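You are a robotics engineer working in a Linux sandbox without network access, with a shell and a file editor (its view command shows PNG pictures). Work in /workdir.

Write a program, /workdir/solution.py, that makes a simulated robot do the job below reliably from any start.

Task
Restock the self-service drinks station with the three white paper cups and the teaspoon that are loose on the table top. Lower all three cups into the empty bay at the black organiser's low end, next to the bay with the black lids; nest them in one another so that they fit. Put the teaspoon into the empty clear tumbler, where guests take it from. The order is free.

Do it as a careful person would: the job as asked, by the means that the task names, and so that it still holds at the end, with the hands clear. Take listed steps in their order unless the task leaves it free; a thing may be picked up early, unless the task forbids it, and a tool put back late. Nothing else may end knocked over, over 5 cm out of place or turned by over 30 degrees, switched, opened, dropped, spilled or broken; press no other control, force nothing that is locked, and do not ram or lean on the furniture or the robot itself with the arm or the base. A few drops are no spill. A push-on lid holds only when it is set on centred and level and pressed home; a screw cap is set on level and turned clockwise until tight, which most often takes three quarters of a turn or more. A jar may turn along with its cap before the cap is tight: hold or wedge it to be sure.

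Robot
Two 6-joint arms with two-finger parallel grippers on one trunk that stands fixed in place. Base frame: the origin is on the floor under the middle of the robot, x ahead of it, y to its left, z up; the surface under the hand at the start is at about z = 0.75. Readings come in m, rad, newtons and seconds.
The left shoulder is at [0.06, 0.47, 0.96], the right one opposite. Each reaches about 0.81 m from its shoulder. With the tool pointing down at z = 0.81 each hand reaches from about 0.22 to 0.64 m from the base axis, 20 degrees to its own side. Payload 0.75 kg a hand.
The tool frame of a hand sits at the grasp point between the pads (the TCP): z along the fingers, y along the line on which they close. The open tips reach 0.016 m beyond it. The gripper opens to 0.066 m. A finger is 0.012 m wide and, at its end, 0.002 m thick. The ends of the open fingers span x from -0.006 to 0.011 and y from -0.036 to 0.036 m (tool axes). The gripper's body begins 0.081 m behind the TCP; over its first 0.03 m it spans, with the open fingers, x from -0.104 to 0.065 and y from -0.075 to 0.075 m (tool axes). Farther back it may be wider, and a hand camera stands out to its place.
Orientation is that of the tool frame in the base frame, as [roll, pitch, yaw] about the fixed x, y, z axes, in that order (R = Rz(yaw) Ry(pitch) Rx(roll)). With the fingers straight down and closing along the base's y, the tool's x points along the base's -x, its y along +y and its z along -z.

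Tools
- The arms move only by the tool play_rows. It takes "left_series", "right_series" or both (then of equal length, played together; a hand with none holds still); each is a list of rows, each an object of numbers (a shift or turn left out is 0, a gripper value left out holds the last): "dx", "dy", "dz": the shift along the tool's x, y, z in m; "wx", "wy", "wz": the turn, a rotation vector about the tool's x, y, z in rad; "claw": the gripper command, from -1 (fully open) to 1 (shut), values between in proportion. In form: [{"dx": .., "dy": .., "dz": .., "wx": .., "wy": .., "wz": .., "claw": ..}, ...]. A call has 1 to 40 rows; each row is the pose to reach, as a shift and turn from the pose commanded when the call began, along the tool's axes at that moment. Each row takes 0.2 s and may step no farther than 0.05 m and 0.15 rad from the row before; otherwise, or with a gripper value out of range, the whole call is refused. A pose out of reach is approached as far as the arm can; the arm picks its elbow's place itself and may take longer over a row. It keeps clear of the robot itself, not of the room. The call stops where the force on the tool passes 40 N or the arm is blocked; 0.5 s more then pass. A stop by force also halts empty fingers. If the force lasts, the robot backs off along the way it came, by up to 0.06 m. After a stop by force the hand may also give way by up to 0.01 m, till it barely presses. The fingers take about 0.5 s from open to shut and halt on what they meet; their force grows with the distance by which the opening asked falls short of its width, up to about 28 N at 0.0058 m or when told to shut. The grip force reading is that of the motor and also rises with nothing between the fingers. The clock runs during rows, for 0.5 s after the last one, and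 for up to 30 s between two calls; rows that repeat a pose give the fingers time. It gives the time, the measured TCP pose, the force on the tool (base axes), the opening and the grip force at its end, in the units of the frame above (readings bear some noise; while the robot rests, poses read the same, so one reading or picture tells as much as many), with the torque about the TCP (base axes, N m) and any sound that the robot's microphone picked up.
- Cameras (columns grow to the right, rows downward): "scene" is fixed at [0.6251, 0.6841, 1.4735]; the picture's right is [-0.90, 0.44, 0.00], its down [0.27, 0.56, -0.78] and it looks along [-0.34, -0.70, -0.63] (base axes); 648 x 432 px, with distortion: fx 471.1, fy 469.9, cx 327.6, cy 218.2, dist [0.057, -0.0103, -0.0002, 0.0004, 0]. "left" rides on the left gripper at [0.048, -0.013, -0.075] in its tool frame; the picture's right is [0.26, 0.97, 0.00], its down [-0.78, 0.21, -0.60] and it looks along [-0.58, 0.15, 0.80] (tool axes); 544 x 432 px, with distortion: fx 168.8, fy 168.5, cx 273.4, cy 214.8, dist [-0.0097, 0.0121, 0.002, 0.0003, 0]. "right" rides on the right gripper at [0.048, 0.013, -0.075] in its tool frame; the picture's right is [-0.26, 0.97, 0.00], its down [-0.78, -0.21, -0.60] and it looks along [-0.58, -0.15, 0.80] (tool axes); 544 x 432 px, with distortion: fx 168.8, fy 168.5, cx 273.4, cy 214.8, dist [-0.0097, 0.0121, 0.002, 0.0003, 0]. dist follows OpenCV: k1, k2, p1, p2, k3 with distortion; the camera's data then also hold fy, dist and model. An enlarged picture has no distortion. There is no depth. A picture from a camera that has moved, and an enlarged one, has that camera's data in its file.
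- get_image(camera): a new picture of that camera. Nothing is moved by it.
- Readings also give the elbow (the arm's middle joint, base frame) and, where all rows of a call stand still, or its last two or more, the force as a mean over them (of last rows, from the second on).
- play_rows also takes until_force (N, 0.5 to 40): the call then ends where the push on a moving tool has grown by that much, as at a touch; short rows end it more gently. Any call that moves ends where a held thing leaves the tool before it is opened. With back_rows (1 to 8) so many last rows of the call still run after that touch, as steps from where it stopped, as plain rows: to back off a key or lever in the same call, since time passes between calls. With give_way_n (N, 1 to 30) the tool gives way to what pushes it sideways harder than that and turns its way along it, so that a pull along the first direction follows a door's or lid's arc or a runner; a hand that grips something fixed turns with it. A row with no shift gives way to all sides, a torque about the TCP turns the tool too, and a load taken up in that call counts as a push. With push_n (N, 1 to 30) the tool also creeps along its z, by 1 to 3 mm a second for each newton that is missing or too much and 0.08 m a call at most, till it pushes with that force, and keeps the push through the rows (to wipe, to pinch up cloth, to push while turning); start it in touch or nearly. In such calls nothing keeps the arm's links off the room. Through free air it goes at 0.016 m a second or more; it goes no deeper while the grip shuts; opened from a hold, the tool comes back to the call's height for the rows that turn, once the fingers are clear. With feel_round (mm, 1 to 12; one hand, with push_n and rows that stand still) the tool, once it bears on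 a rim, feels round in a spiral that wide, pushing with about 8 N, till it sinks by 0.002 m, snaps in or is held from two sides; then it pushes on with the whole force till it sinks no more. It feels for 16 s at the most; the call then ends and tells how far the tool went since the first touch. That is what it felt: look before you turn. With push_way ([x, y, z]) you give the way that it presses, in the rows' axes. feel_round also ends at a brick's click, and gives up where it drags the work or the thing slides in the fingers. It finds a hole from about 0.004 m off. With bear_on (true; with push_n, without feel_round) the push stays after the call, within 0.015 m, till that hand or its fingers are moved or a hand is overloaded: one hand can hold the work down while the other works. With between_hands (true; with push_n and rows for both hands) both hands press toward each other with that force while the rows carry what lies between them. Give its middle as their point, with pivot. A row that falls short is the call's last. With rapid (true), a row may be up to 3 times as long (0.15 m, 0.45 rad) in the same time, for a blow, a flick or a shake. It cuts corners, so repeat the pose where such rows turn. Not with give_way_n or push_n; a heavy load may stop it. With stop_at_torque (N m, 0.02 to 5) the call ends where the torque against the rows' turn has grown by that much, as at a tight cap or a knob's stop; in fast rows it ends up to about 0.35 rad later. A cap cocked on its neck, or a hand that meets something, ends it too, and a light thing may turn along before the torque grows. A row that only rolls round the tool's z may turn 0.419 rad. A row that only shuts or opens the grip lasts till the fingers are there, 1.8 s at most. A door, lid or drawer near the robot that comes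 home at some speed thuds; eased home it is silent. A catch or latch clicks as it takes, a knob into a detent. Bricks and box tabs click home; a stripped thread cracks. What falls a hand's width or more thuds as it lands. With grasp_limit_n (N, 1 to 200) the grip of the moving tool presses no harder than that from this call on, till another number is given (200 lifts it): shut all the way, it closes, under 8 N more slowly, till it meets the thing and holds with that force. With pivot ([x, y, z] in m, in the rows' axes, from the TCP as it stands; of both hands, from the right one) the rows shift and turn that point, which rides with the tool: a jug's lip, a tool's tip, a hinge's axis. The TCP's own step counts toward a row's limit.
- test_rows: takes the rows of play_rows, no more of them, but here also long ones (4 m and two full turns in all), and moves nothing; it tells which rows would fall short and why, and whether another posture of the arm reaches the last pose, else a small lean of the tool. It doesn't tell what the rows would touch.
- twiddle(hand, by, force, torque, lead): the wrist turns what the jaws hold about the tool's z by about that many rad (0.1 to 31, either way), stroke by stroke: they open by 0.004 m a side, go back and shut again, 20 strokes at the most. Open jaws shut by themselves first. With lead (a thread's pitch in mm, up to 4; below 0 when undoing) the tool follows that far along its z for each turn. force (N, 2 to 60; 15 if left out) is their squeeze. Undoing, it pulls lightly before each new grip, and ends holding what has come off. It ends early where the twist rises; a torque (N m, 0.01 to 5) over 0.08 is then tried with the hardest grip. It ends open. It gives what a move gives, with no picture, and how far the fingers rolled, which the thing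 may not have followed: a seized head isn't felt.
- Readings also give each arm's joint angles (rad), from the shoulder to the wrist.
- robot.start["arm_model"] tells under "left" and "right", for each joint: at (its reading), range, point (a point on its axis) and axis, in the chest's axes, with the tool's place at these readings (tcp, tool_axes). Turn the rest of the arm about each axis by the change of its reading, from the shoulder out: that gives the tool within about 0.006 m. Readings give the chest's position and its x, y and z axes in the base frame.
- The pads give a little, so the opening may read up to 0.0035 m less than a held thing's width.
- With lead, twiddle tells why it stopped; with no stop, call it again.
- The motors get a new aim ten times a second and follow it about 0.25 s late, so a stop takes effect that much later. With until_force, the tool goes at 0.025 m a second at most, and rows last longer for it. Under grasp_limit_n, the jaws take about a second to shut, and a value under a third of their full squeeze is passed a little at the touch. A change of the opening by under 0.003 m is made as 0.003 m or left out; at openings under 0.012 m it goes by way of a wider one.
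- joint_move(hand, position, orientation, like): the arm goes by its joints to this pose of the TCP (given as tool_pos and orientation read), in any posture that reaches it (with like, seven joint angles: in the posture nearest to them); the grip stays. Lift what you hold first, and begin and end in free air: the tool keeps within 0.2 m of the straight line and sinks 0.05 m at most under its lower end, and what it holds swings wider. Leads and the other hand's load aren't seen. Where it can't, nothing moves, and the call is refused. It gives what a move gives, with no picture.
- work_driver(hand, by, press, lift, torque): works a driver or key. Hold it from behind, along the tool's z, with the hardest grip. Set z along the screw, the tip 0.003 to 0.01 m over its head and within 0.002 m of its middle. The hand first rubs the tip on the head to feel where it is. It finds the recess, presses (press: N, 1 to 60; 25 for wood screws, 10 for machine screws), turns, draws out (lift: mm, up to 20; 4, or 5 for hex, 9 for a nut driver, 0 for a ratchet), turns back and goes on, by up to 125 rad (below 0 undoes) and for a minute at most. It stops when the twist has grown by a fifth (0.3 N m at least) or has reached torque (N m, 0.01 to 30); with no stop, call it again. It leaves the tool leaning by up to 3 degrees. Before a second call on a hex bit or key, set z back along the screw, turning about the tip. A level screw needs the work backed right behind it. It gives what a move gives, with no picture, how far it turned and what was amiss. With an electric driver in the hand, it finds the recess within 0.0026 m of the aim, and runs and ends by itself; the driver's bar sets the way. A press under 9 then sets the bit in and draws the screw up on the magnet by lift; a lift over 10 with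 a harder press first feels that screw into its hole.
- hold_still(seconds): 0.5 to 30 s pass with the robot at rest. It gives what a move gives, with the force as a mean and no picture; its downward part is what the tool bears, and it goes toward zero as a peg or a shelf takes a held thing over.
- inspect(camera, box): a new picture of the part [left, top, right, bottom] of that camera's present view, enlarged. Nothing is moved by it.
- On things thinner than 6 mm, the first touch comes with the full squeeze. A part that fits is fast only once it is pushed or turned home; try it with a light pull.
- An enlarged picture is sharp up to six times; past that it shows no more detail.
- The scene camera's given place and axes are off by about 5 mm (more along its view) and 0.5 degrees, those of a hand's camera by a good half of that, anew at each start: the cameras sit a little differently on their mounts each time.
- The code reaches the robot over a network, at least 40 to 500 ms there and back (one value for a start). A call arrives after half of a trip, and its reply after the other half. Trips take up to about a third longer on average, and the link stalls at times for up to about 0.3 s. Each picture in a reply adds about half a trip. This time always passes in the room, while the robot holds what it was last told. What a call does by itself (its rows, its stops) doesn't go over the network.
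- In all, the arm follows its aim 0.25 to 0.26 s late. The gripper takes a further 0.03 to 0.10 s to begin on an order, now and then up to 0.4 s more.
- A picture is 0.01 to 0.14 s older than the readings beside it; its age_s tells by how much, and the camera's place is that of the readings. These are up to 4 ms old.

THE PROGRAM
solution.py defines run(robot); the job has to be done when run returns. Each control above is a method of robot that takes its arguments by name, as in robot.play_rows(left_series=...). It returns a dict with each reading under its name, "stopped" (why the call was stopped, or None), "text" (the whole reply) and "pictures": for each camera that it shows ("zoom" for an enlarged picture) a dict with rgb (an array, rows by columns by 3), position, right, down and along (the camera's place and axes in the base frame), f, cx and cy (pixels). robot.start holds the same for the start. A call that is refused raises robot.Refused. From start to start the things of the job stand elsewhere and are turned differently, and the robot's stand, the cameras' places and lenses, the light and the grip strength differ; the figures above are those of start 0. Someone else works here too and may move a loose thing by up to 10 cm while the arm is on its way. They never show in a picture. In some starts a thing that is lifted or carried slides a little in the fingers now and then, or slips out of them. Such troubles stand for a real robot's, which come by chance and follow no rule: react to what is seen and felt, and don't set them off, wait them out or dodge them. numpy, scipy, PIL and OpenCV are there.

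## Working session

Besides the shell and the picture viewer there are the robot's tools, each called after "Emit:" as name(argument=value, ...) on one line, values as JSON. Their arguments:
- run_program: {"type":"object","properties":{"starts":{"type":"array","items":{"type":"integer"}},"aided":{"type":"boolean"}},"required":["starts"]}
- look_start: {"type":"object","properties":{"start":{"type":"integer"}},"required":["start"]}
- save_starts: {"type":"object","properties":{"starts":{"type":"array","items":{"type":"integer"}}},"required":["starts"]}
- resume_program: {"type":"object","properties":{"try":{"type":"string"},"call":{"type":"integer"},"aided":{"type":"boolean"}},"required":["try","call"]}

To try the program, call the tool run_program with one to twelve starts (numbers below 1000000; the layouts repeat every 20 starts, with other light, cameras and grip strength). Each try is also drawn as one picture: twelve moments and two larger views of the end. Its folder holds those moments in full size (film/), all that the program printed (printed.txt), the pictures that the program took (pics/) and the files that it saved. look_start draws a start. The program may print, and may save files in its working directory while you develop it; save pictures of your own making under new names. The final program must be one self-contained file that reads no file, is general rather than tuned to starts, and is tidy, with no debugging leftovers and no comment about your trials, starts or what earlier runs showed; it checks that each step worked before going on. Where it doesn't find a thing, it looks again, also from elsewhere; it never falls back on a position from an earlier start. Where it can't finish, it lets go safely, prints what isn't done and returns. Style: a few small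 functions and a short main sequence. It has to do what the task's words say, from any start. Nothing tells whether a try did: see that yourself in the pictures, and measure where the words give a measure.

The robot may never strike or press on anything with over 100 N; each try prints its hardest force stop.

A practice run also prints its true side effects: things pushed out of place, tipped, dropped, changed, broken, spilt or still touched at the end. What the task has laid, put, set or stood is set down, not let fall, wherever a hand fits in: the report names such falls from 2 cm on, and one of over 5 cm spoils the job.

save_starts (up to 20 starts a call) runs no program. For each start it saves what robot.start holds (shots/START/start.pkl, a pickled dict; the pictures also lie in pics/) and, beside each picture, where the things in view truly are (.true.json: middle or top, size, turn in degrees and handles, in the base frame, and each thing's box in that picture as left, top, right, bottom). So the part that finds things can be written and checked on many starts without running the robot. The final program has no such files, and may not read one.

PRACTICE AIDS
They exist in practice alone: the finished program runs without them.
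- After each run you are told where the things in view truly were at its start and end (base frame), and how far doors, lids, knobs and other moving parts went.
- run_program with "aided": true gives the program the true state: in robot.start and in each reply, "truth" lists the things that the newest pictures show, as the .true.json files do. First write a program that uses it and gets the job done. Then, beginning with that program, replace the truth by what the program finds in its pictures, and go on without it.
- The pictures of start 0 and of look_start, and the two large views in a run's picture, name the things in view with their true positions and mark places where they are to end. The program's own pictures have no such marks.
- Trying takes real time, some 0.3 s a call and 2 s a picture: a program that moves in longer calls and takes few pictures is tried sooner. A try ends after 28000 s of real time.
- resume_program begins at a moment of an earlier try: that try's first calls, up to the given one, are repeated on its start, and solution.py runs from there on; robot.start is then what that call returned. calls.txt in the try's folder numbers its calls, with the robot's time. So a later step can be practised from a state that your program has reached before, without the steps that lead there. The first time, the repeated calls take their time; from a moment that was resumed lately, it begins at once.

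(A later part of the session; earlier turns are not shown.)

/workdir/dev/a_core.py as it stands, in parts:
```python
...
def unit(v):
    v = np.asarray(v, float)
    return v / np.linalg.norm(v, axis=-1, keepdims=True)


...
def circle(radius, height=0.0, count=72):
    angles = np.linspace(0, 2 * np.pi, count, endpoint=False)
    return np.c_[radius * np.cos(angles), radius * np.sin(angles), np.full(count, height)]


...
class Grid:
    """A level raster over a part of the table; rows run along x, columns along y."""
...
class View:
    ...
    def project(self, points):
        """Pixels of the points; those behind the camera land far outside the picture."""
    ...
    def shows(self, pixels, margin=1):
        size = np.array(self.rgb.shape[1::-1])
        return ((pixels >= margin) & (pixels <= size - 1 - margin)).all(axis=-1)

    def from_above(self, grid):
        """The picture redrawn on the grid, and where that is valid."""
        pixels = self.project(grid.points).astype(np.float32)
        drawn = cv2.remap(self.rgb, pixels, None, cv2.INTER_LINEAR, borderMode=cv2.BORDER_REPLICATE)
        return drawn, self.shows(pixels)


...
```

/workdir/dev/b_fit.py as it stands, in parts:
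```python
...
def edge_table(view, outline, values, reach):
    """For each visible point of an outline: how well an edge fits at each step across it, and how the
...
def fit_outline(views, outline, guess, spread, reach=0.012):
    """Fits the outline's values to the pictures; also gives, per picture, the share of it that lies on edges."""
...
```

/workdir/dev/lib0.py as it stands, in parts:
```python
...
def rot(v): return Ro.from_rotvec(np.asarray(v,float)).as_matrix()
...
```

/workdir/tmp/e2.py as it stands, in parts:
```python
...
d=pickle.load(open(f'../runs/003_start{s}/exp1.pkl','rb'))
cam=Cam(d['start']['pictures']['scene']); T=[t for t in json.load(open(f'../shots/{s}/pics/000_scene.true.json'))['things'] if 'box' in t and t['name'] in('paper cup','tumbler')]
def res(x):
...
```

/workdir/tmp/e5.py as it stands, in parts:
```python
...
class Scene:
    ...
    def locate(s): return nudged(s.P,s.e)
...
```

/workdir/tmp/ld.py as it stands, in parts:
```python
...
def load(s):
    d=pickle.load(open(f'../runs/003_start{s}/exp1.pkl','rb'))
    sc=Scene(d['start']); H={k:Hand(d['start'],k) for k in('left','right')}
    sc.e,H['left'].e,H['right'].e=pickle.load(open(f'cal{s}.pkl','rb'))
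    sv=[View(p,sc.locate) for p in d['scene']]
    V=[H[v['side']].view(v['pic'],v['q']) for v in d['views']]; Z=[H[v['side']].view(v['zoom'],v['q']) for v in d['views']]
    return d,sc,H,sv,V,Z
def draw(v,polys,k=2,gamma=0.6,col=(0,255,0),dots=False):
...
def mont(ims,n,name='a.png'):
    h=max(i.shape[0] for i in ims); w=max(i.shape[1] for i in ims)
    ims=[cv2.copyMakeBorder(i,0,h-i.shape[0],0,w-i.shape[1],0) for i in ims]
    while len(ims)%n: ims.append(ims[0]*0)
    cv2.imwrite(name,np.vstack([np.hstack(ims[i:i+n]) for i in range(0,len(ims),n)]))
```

View /workdir/tmp/a.png

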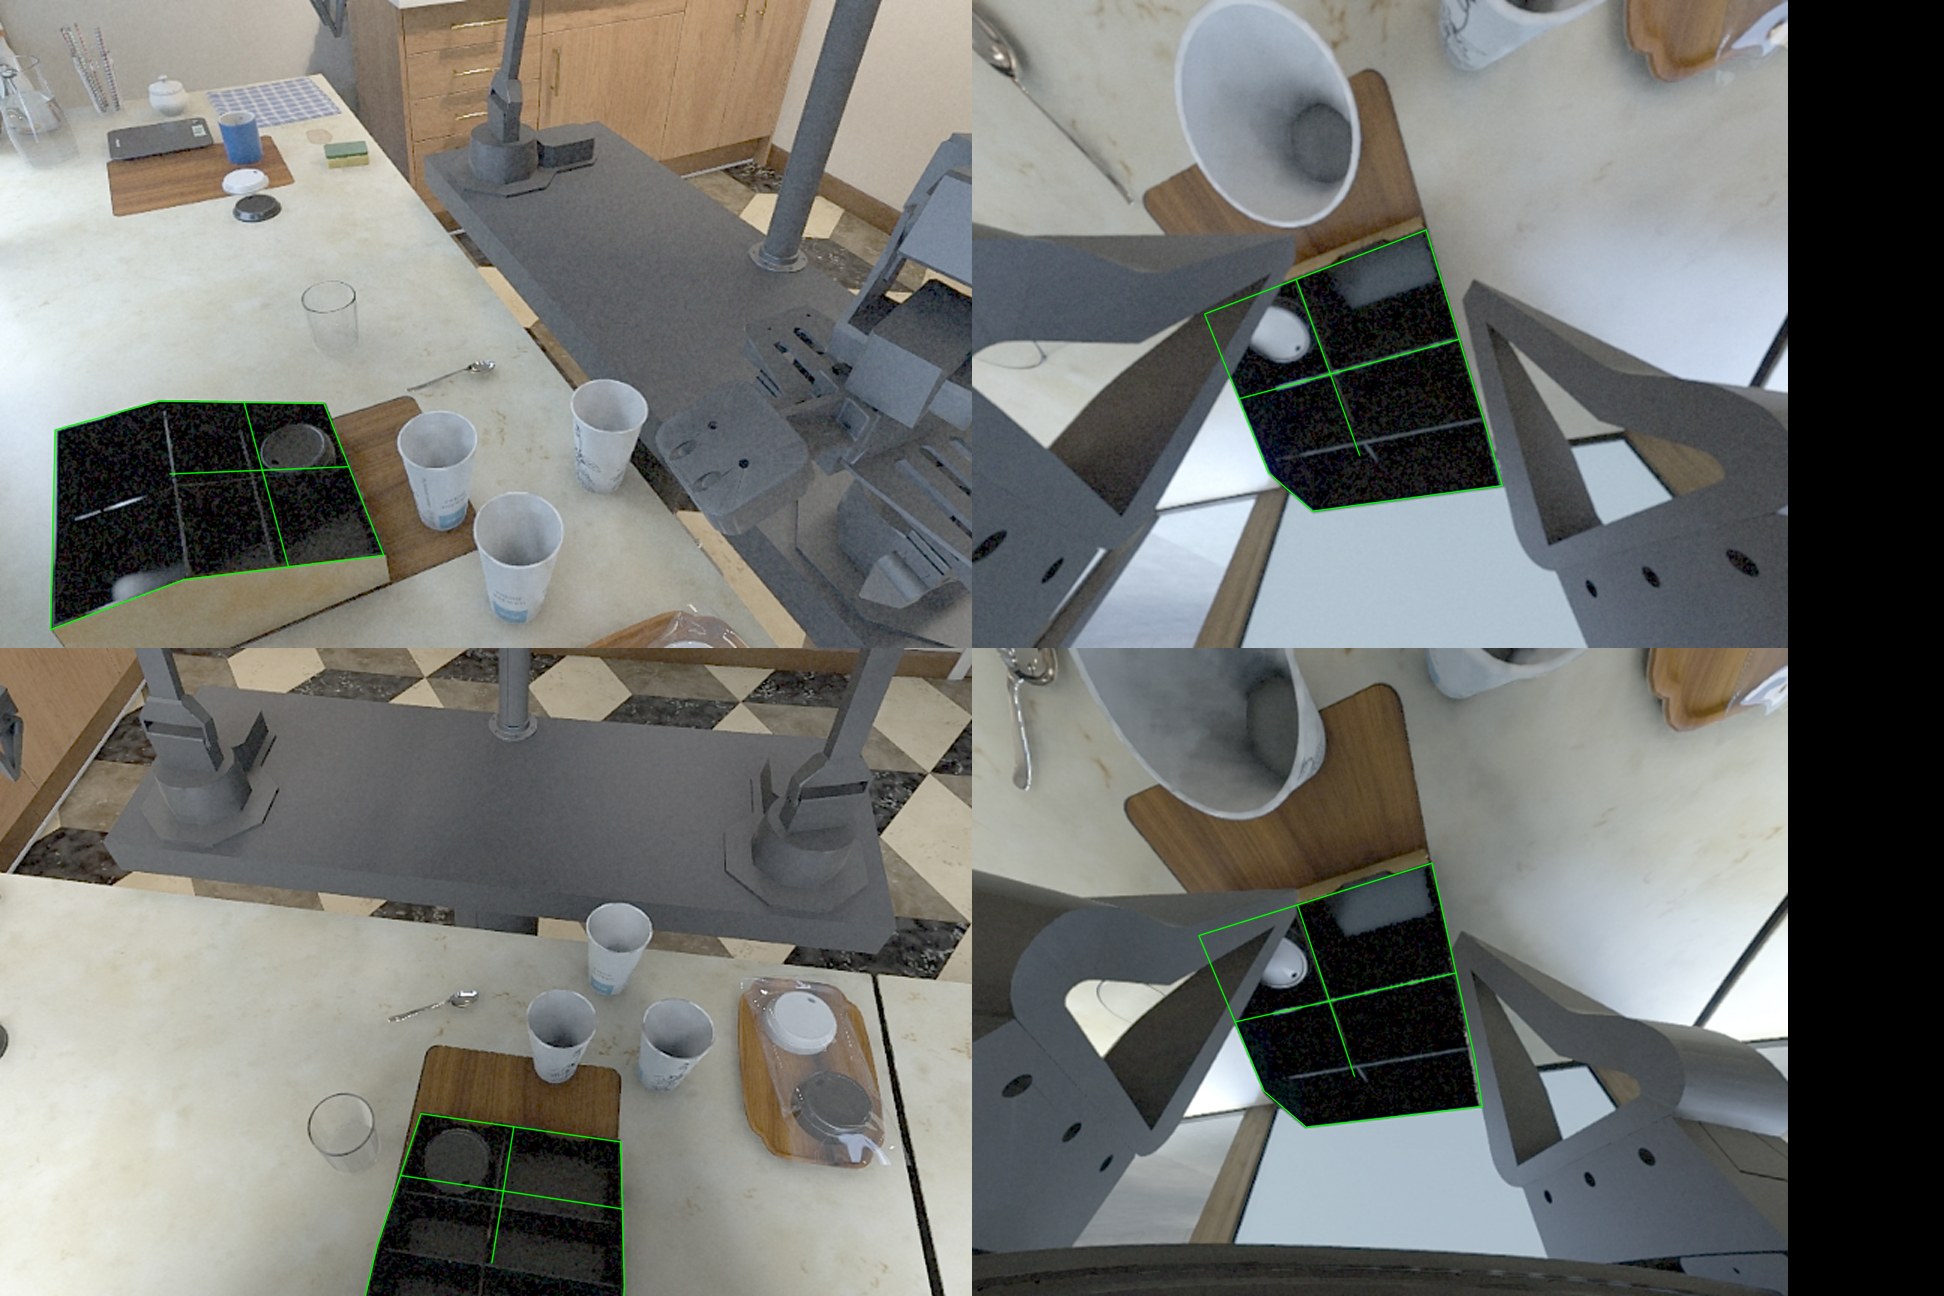

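```bash
cd /workdir/tmp; cat > e10.py <<'E'
from ld import *
C=circle(1); Tn=np.cross(UP,C)
def ring(rad,shade): return lambda v,eye:(v[:3]+v[3]*C,Tn,rad,shade)
ims=[]
for s in (0,5):
    d,sc,H,sv,V,Z=load(s)
    for t in d['start']['truth']:
        if t['name'] not in('paper cup','tumbler'): continue
        cup=t['name']=='paper cup'
        v=np.r_[t['centre'][:2],0.8785 if cup else .841,0.0433 if cup else .038]
        views=[w for w in sv[1:]+Z if w.shows(w.project(v[:3]+v[3]*C)).mean()>0.7 and np.linalg.norm(w.locate()[:3,3]-v[:3])/w.focus[0]<0.0008]
        for rad in ((0.0014,0.0017,0.002) if cup else (0.0006,0.001,0.0013)):
            w,sup=fit_outline(views,ring(rad,1 if cup else -1),v,[.003,.003,.002,.001])
            print(t['name'],t['centre'],rad,w*1000,sup.mean().round(2),len(views),np.mean([edge_table(x,ring(rad,1 if cup else -1),w,0.0002)[0][:,1].mean() for x in views]))
        if cup:
            b,sup=fit_outline([x for x in views if x in Z],ring(0.001,-1),np.r_[w[:2],.757,.028],[.001,.001,.004,.002]); print('   bottom',b*1000,sup)
d,sc,H,sv,V,Z=load(0)
g=Grid(((.27,.43),(-.07,-.01)),0.755,0.0002)
for v in [sv[1],sv[3],Z[23],Z[24],Z[27],Z[29],Z[30],Z[18]]:
    ims.append(np.ascontiguousarray((255*(v.from_above(g)[0][...,::-1]/255)**.7).astype(np.uint8)))
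mont(ims,8)
E
time python3 e10.py
```

```text
paper cup [0.451, 0.171, 0.815] 0.0014 [446.37 170.9  879.55  43.44] 0.76 3 1.7505526236317959
paper cup [0.451, 0.171, 0.815] 0.0017 [446.34 171.02 879.63  43.39] 0.76 3 1.6375059300940598
paper cup [0.451, 0.171, 0.815] 0.002 [446.52 171.05 879.11  43.27] 0.74 3 1.4011992596077925
   bottom [446.81 171.29 760.77  30.89] [0.49 0.54 0.5 ]
paper cup [0.422, 0.314, 0.815] 0.0014 [418.77 314.67 879.58  43.28] 0.84 8 1.7073417825229926
paper cup [0.422, 0.314, 0.815] 0.0017 [418.76 314.71 879.48  43.29] 0.84 8 1.613276047870306
paper cup [0.422, 0.314, 0.815] 0.002 [418.85 314.79 878.99  43.31] 0.82 8 1.3971195630959887
   bottom [419.65 313.89 759.08  29.96] [0.51 0.58 0.51 0.51 0.62 0.08 0.21]
paper cup [0.249, 0.207, 0.815] 0.0014 [244.29 209.46 879.53  43.44] 0.97 4 2.0312387861666643
paper cup [0.249, 0.207, 0.815] 0.0017 [244.29 209.56 879.54  43.41] 0.97 4 1.931691267008127
paper cup [0.249, 0.207, 0.815] 0.002 [244.33 209.56 879.31  43.38] 0.97 4 1.6478394045747184
   bottom [243.12 209.49 756.08  30.08] [0.49 0.29 0.75]Traceback (most recent call last):
  File "/workdir/tmp/e10.py", line 13, in <module>
    w,sup=fit_outline(views,ring(rad,1 if cup else -1),v,[.003,.003,.002,.001])
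          ~~~~~~~~~~~^^^^^^^^^^^^^^^^^^^^^^^^^^^^^^^^^^^^^^^^^^^^^^^^^^^^^^^^^^
  File "<string>", line 268, in fit_outline
ValueError: not enough values to unpack (expected 2, got 0)

real	0m10.307s
user	0m13.753s
sys	0m0.492s
```

View /workdir/tmp/a.png

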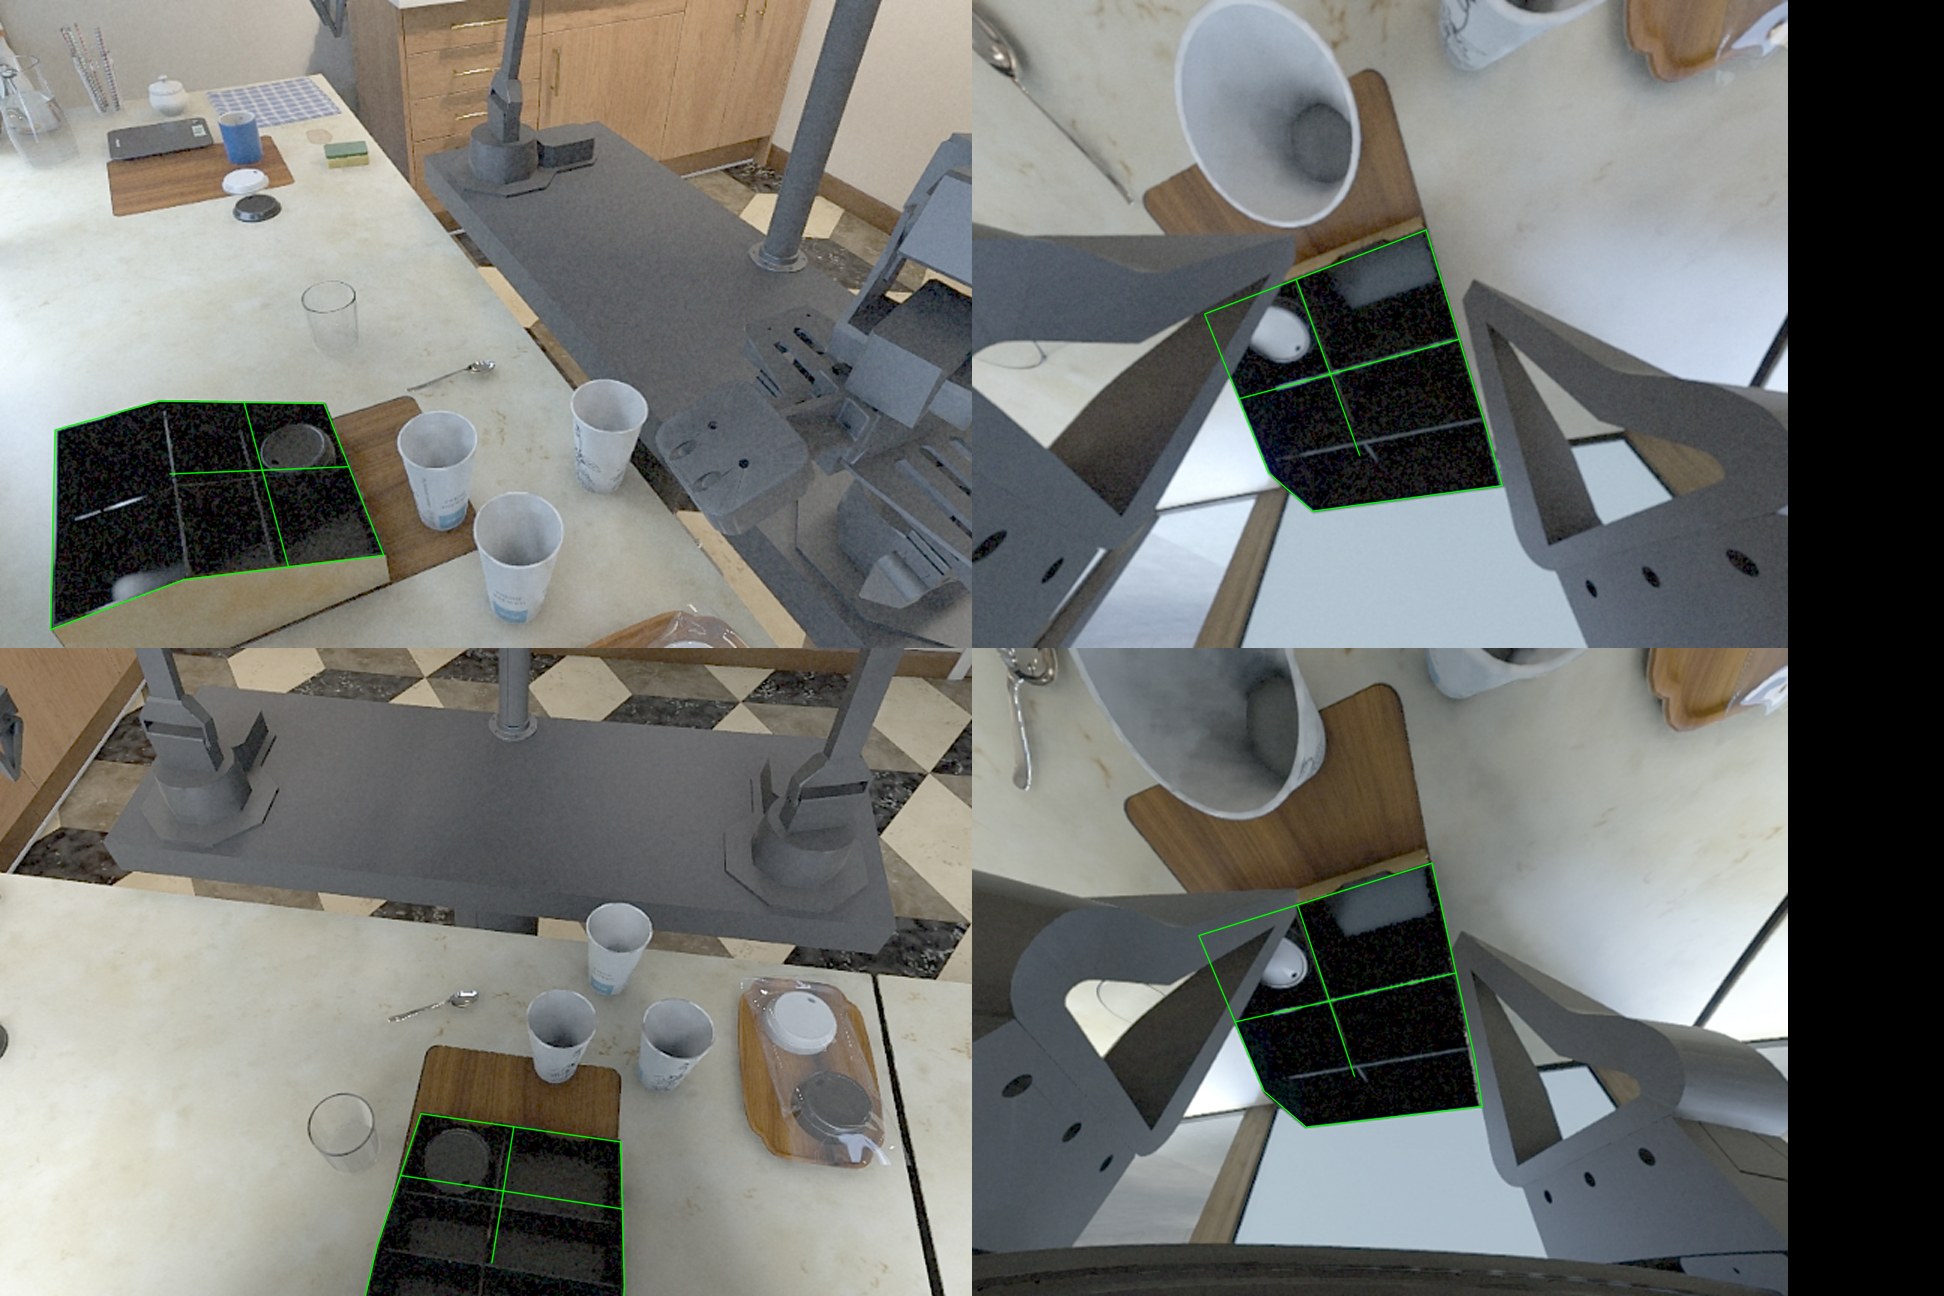

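```bash
cd /workdir/tmp; sed -i 's/<0.0008\]/<(0.0008 if cup else 0.0012)]/; s/(0.0014,0.0017,0.002) if cup/(0.0012,0.0015) if cup/; s/>0.7 and/>0.5 and/' e10.py; python3 e10.py
```

```text
paper cup [0.451, 0.171, 0.815] 0.0012 [446.24 170.77 879.41  43.46] 0.68 6 1.8255696273684077
paper cup [0.451, 0.171, 0.815] 0.0015 [446.13 170.81 879.27  43.41] 0.68 6 1.819893484609791
   bottom [445.95 170.05 755.05  30.47] [0.5  0.53 0.47 0.54 0.43]
paper cup [0.422, 0.314, 0.815] 0.0012 [418.81 314.64 879.63  43.29] 0.79 9 1.6380228625685591
paper cup [0.422, 0.314, 0.815] 0.0015 [418.75 314.67 879.53  43.3 ] 0.79 9 1.6424445480625647
   bottom [419.64 313.78 759.47  30.01] [0.5  0.58 0.51 0.5  0.28 0.61 0.08 0.22]
paper cup [0.249, 0.207, 0.815] 0.0012 [244.23 209.28 879.55  43.38] 0.74 10 2.0178969361765082
paper cup [0.249, 0.207, 0.815] 0.0015 [244.16 209.36 879.5   43.37] 0.74 10 2.08910616540939
   bottom [243.31 209.7  757.06  29.9 ] [0.56 0.49 0.5  0.43 0.28 0.43 0.42 0.75 0.51]
tumbler [0.483, -0.198, 0.796] 0.0006 [ 472.64 -198.67  841.8    38.99] 0.63 5 2.0305959999078604
tumbler [0.483, -0.198, 0.796] 0.001 [ 472.94 -198.42  841.43   38.77] 0.63 5 2.1741285009088562
tumbler [0.483, -0.198, 0.796] 0.0013 [ 473.02 -198.2   841.36   38.64] 0.63 5 2.230085750115122
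paper cup [0.422, 0.145, 0.815] 0.0012 [425.36 144.51 879.47  43.19] 0.75 5 1.8926420333277398
paper cup [0.422, 0.145, 0.815] 0.0015 [425.33 144.5  879.26  43.21] 0.74 5 1.9284682607782648
   bottom [424.52 144.44 754.85  30.64] [0.44 0.42 0.4  0.44]
paper cup [0.415, 0.29, 0.815] 0.0012 [418.29 289.84 879.02  43.18] 0.81 12 1.7851717214423293
paper cup [0.415, 0.29, 0.815] 0.0015 [418.27 289.83 878.91  43.18] 0.8 12 1.8022287230378626
   bottom [418.15 289.79 755.89  29.29] [0.26 0.64 0.71 0.69 0.65 0.46 0.35 0.04 0.82 0.21 0.35]
paper cup [0.266, 0.21, 0.815] 0.0012 [269.18 209.25 879.11  43.41] 0.84 13 2.228017448915641
paper cup [0.266, 0.21, 0.815] 0.0015 [269.08 209.26 879.1   43.4 ] 0.84 13 2.282404167335
   bottom [268.67 208.92 763.01  28.25] [0.86 0.92 0.56 0.57 0.89 0.83 0.49 0.82 0.81 0.9  0.94 0.86]
tumbler [0.584, -0.105, 0.796] 0.0006 [ 587.53 -105.6   840.74   39.26] 0.65 1 1.9742036890180144
tumbler [0.584, -0.105, 0.796] 0.001 [ 587.53 -105.66  840.7    38.99] 0.64 1 2.398939666282719
tumbler [0.584, -0.105, 0.796] 0.0013 [ 587.52 -105.75  840.71   38.96] 0.65 1 2.5296931455088956
```

View /workdir/tmp/a.png

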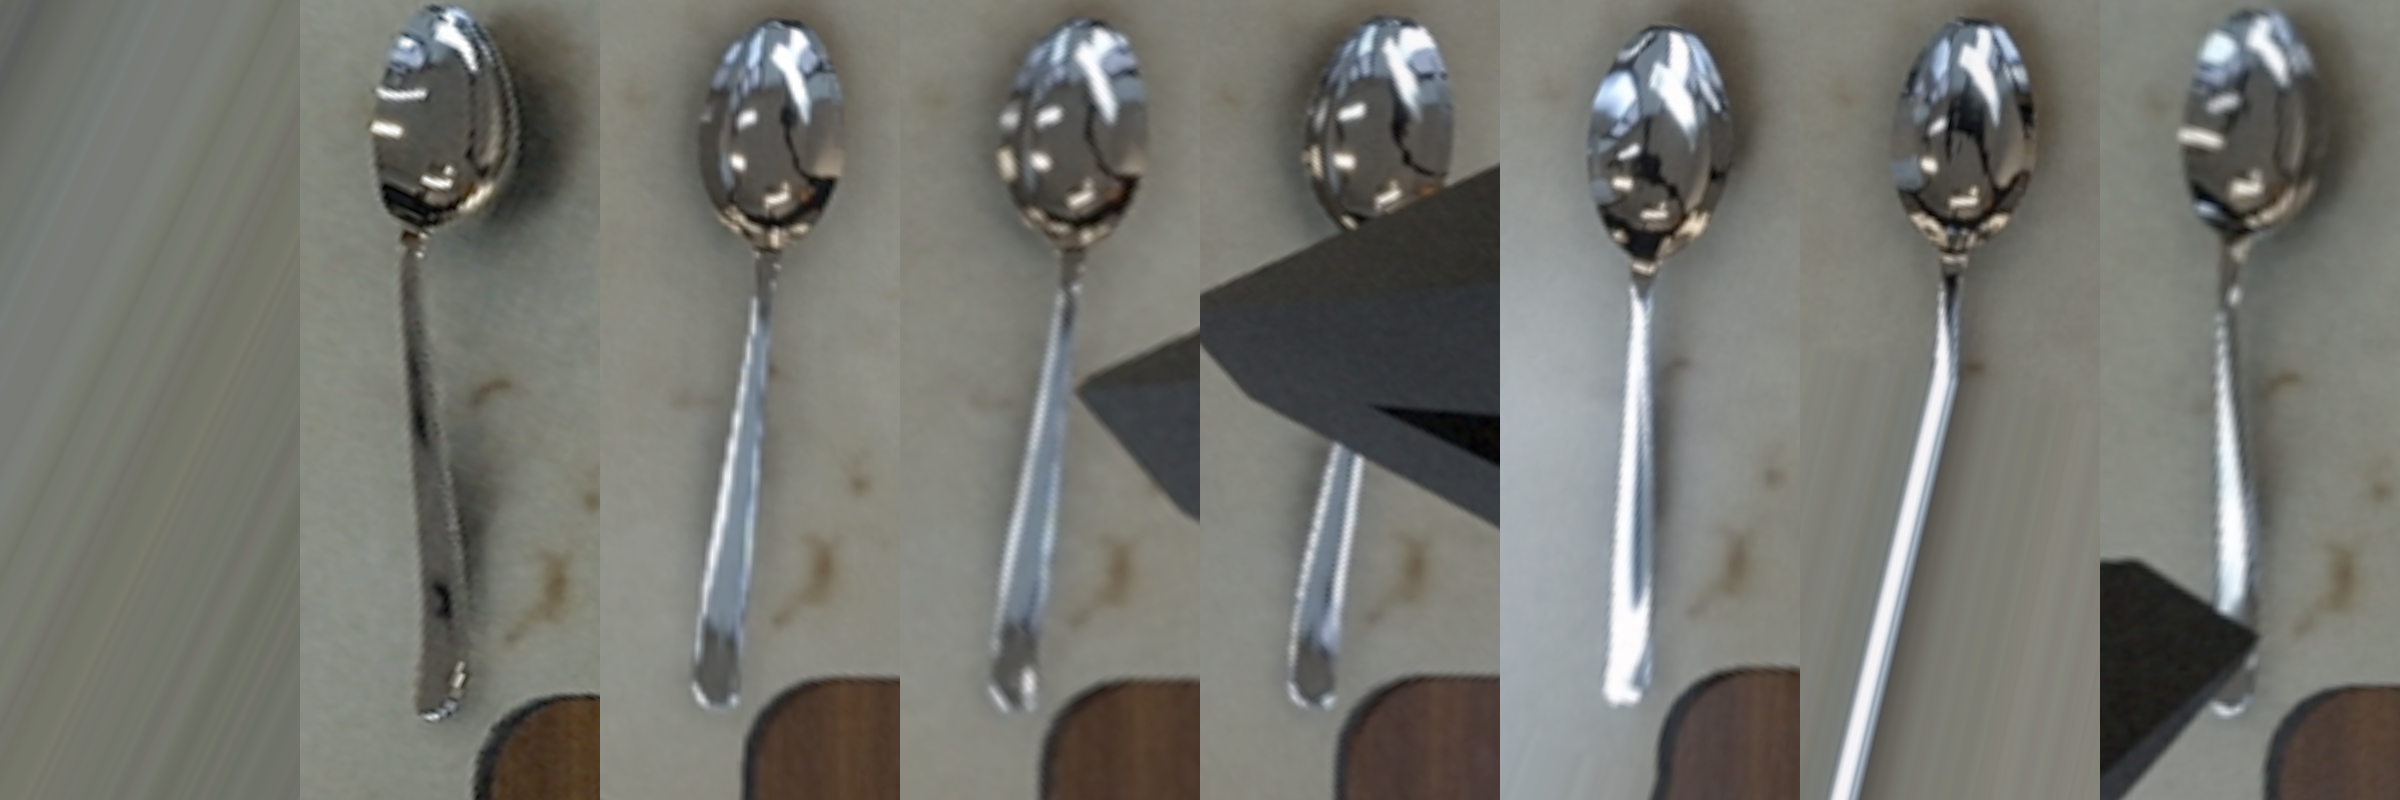

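```bash
cd /workdir/tmp; cat > e11.py <<'E'
from ld import *
S=np.array([-.069,-.062,-.05,-.035,-.02,0,.018])
s_=np.linspace(-.066,.016,28); a=np.linspace(-2.75,2.75,36)
def outline(v,eye):
    x,y,yaw=v[:3]; h=v[3:10]; w=v[10:14]; bc,bl,bw,bh,bs=v[14:19]
    hh=np.interp(s_,S,h); ww=np.interp(s_,[-.066,-.05,-.02,.016],w)
    P=np.r_[np.c_[s_,ww,hh],np.c_[s_,-ww,hh],np.c_[bc+bl*np.cos(a),bw*np.sin(a),bh+bs*np.cos(a)],np.c_[np.full(4,-.07),np.linspace(-.002,.002,4),np.full(4,h[0])]]
    D=np.r_[np.gradient(P[:28],axis=0),np.gradient(P[28:56],axis=0),np.gradient(P[56:92],axis=0),np.gradient(P[92:],axis=0)]
    R=rot(UP*yaw)
    return P@R.T+[x,y,TABLE],unit(D)@R.T,0,1
ims=[]
for s,x0 in ((0,[.3415,-.041,np.radians(175.5)]),(5,[.360,-.043,np.radians(114)])):
    d,sc,H,sv,V,Z=load(s)
    v=np.r_[x0,.006,.003,.002,.003,.006,.01,.013,.0045,.0048,.004,.0022,.046,.024,.0145,.009,-.002]
    views=[w for w in sv[1:]+Z if w.shows(w.project(outline(v,0)[0])).mean()>0.5 and np.linalg.norm(w.locate()[:3,3]-[.35,-.04,.75])/w.focus[0]<0.0011]
    v[:3]=fit_outline(views,lambda u,e:outline(np.r_[u,v[3:]],e),v[:3],[.002,.002,.02],0.006)[0]
    for it in range(2):
        v,sup=fit_outline(views,outline,v,np.r_[.0005,.0005,.005,[.0015]*7,[.0004]*4,.0006,.0006,.0006,.0015,.0015],0.004)
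        print(v*1000,sup)
    for w in views[:7]:
        uv=w.project(outline(v,0)[0]); im=draw(w,[outline(v,0)[0]],k=3,dots=True); c=(uv.mean(0)*3).astype(int)
        ims.append(cv2.getRectSubPix(im,(480,480),(float(c[0]),float(c[1]))))
mont(ims,5)
E
time python3 e11.py
```

```text
[ 343.97  -40.8  3062.63    1.95    1.52    1.7     3.65    6.61   10.54   14.5     4.6     4.54    3.4     1.86   47.15   21.92   14.65    9.54    0.25] [0.83 0.68 0.65 0.82 0.76 0.72 0.72 0.59 0.49 0.9  0.33 0.69]
[ 343.82  -40.81 3063.65    1.77    1.72    1.63    3.67    6.96   10.64   14.3     4.65    4.58    3.28    1.88   47.03   21.96   14.75    9.53    0.47] [0.82 0.67 0.64 0.82 0.76 0.73 0.72 0.58 0.49 0.9  0.32 0.67]
[ 360.16  -44.1  2002.15    3.67   -0.54    1.76    4.13    6.96   10.64   14.21    4.61    4.46    3.29    2.41   46.5    22.53   14.37   10.33    0.14] [0.81 0.92 0.84 0.76 0.58 0.66 0.76 0.3  0.94]
[ 360.23  -44.25 2002.4     3.46   -1.16    1.77    4.04    6.94   10.56   14.2     4.58    4.47    3.29    2.42   46.68   22.54   14.37   10.34    0.12] [0.8  0.92 0.84 0.76 0.58 0.66 0.77 0.29 0.94]
real	0m22.970s
user	0m38.872s
sys	0m1.479s
```

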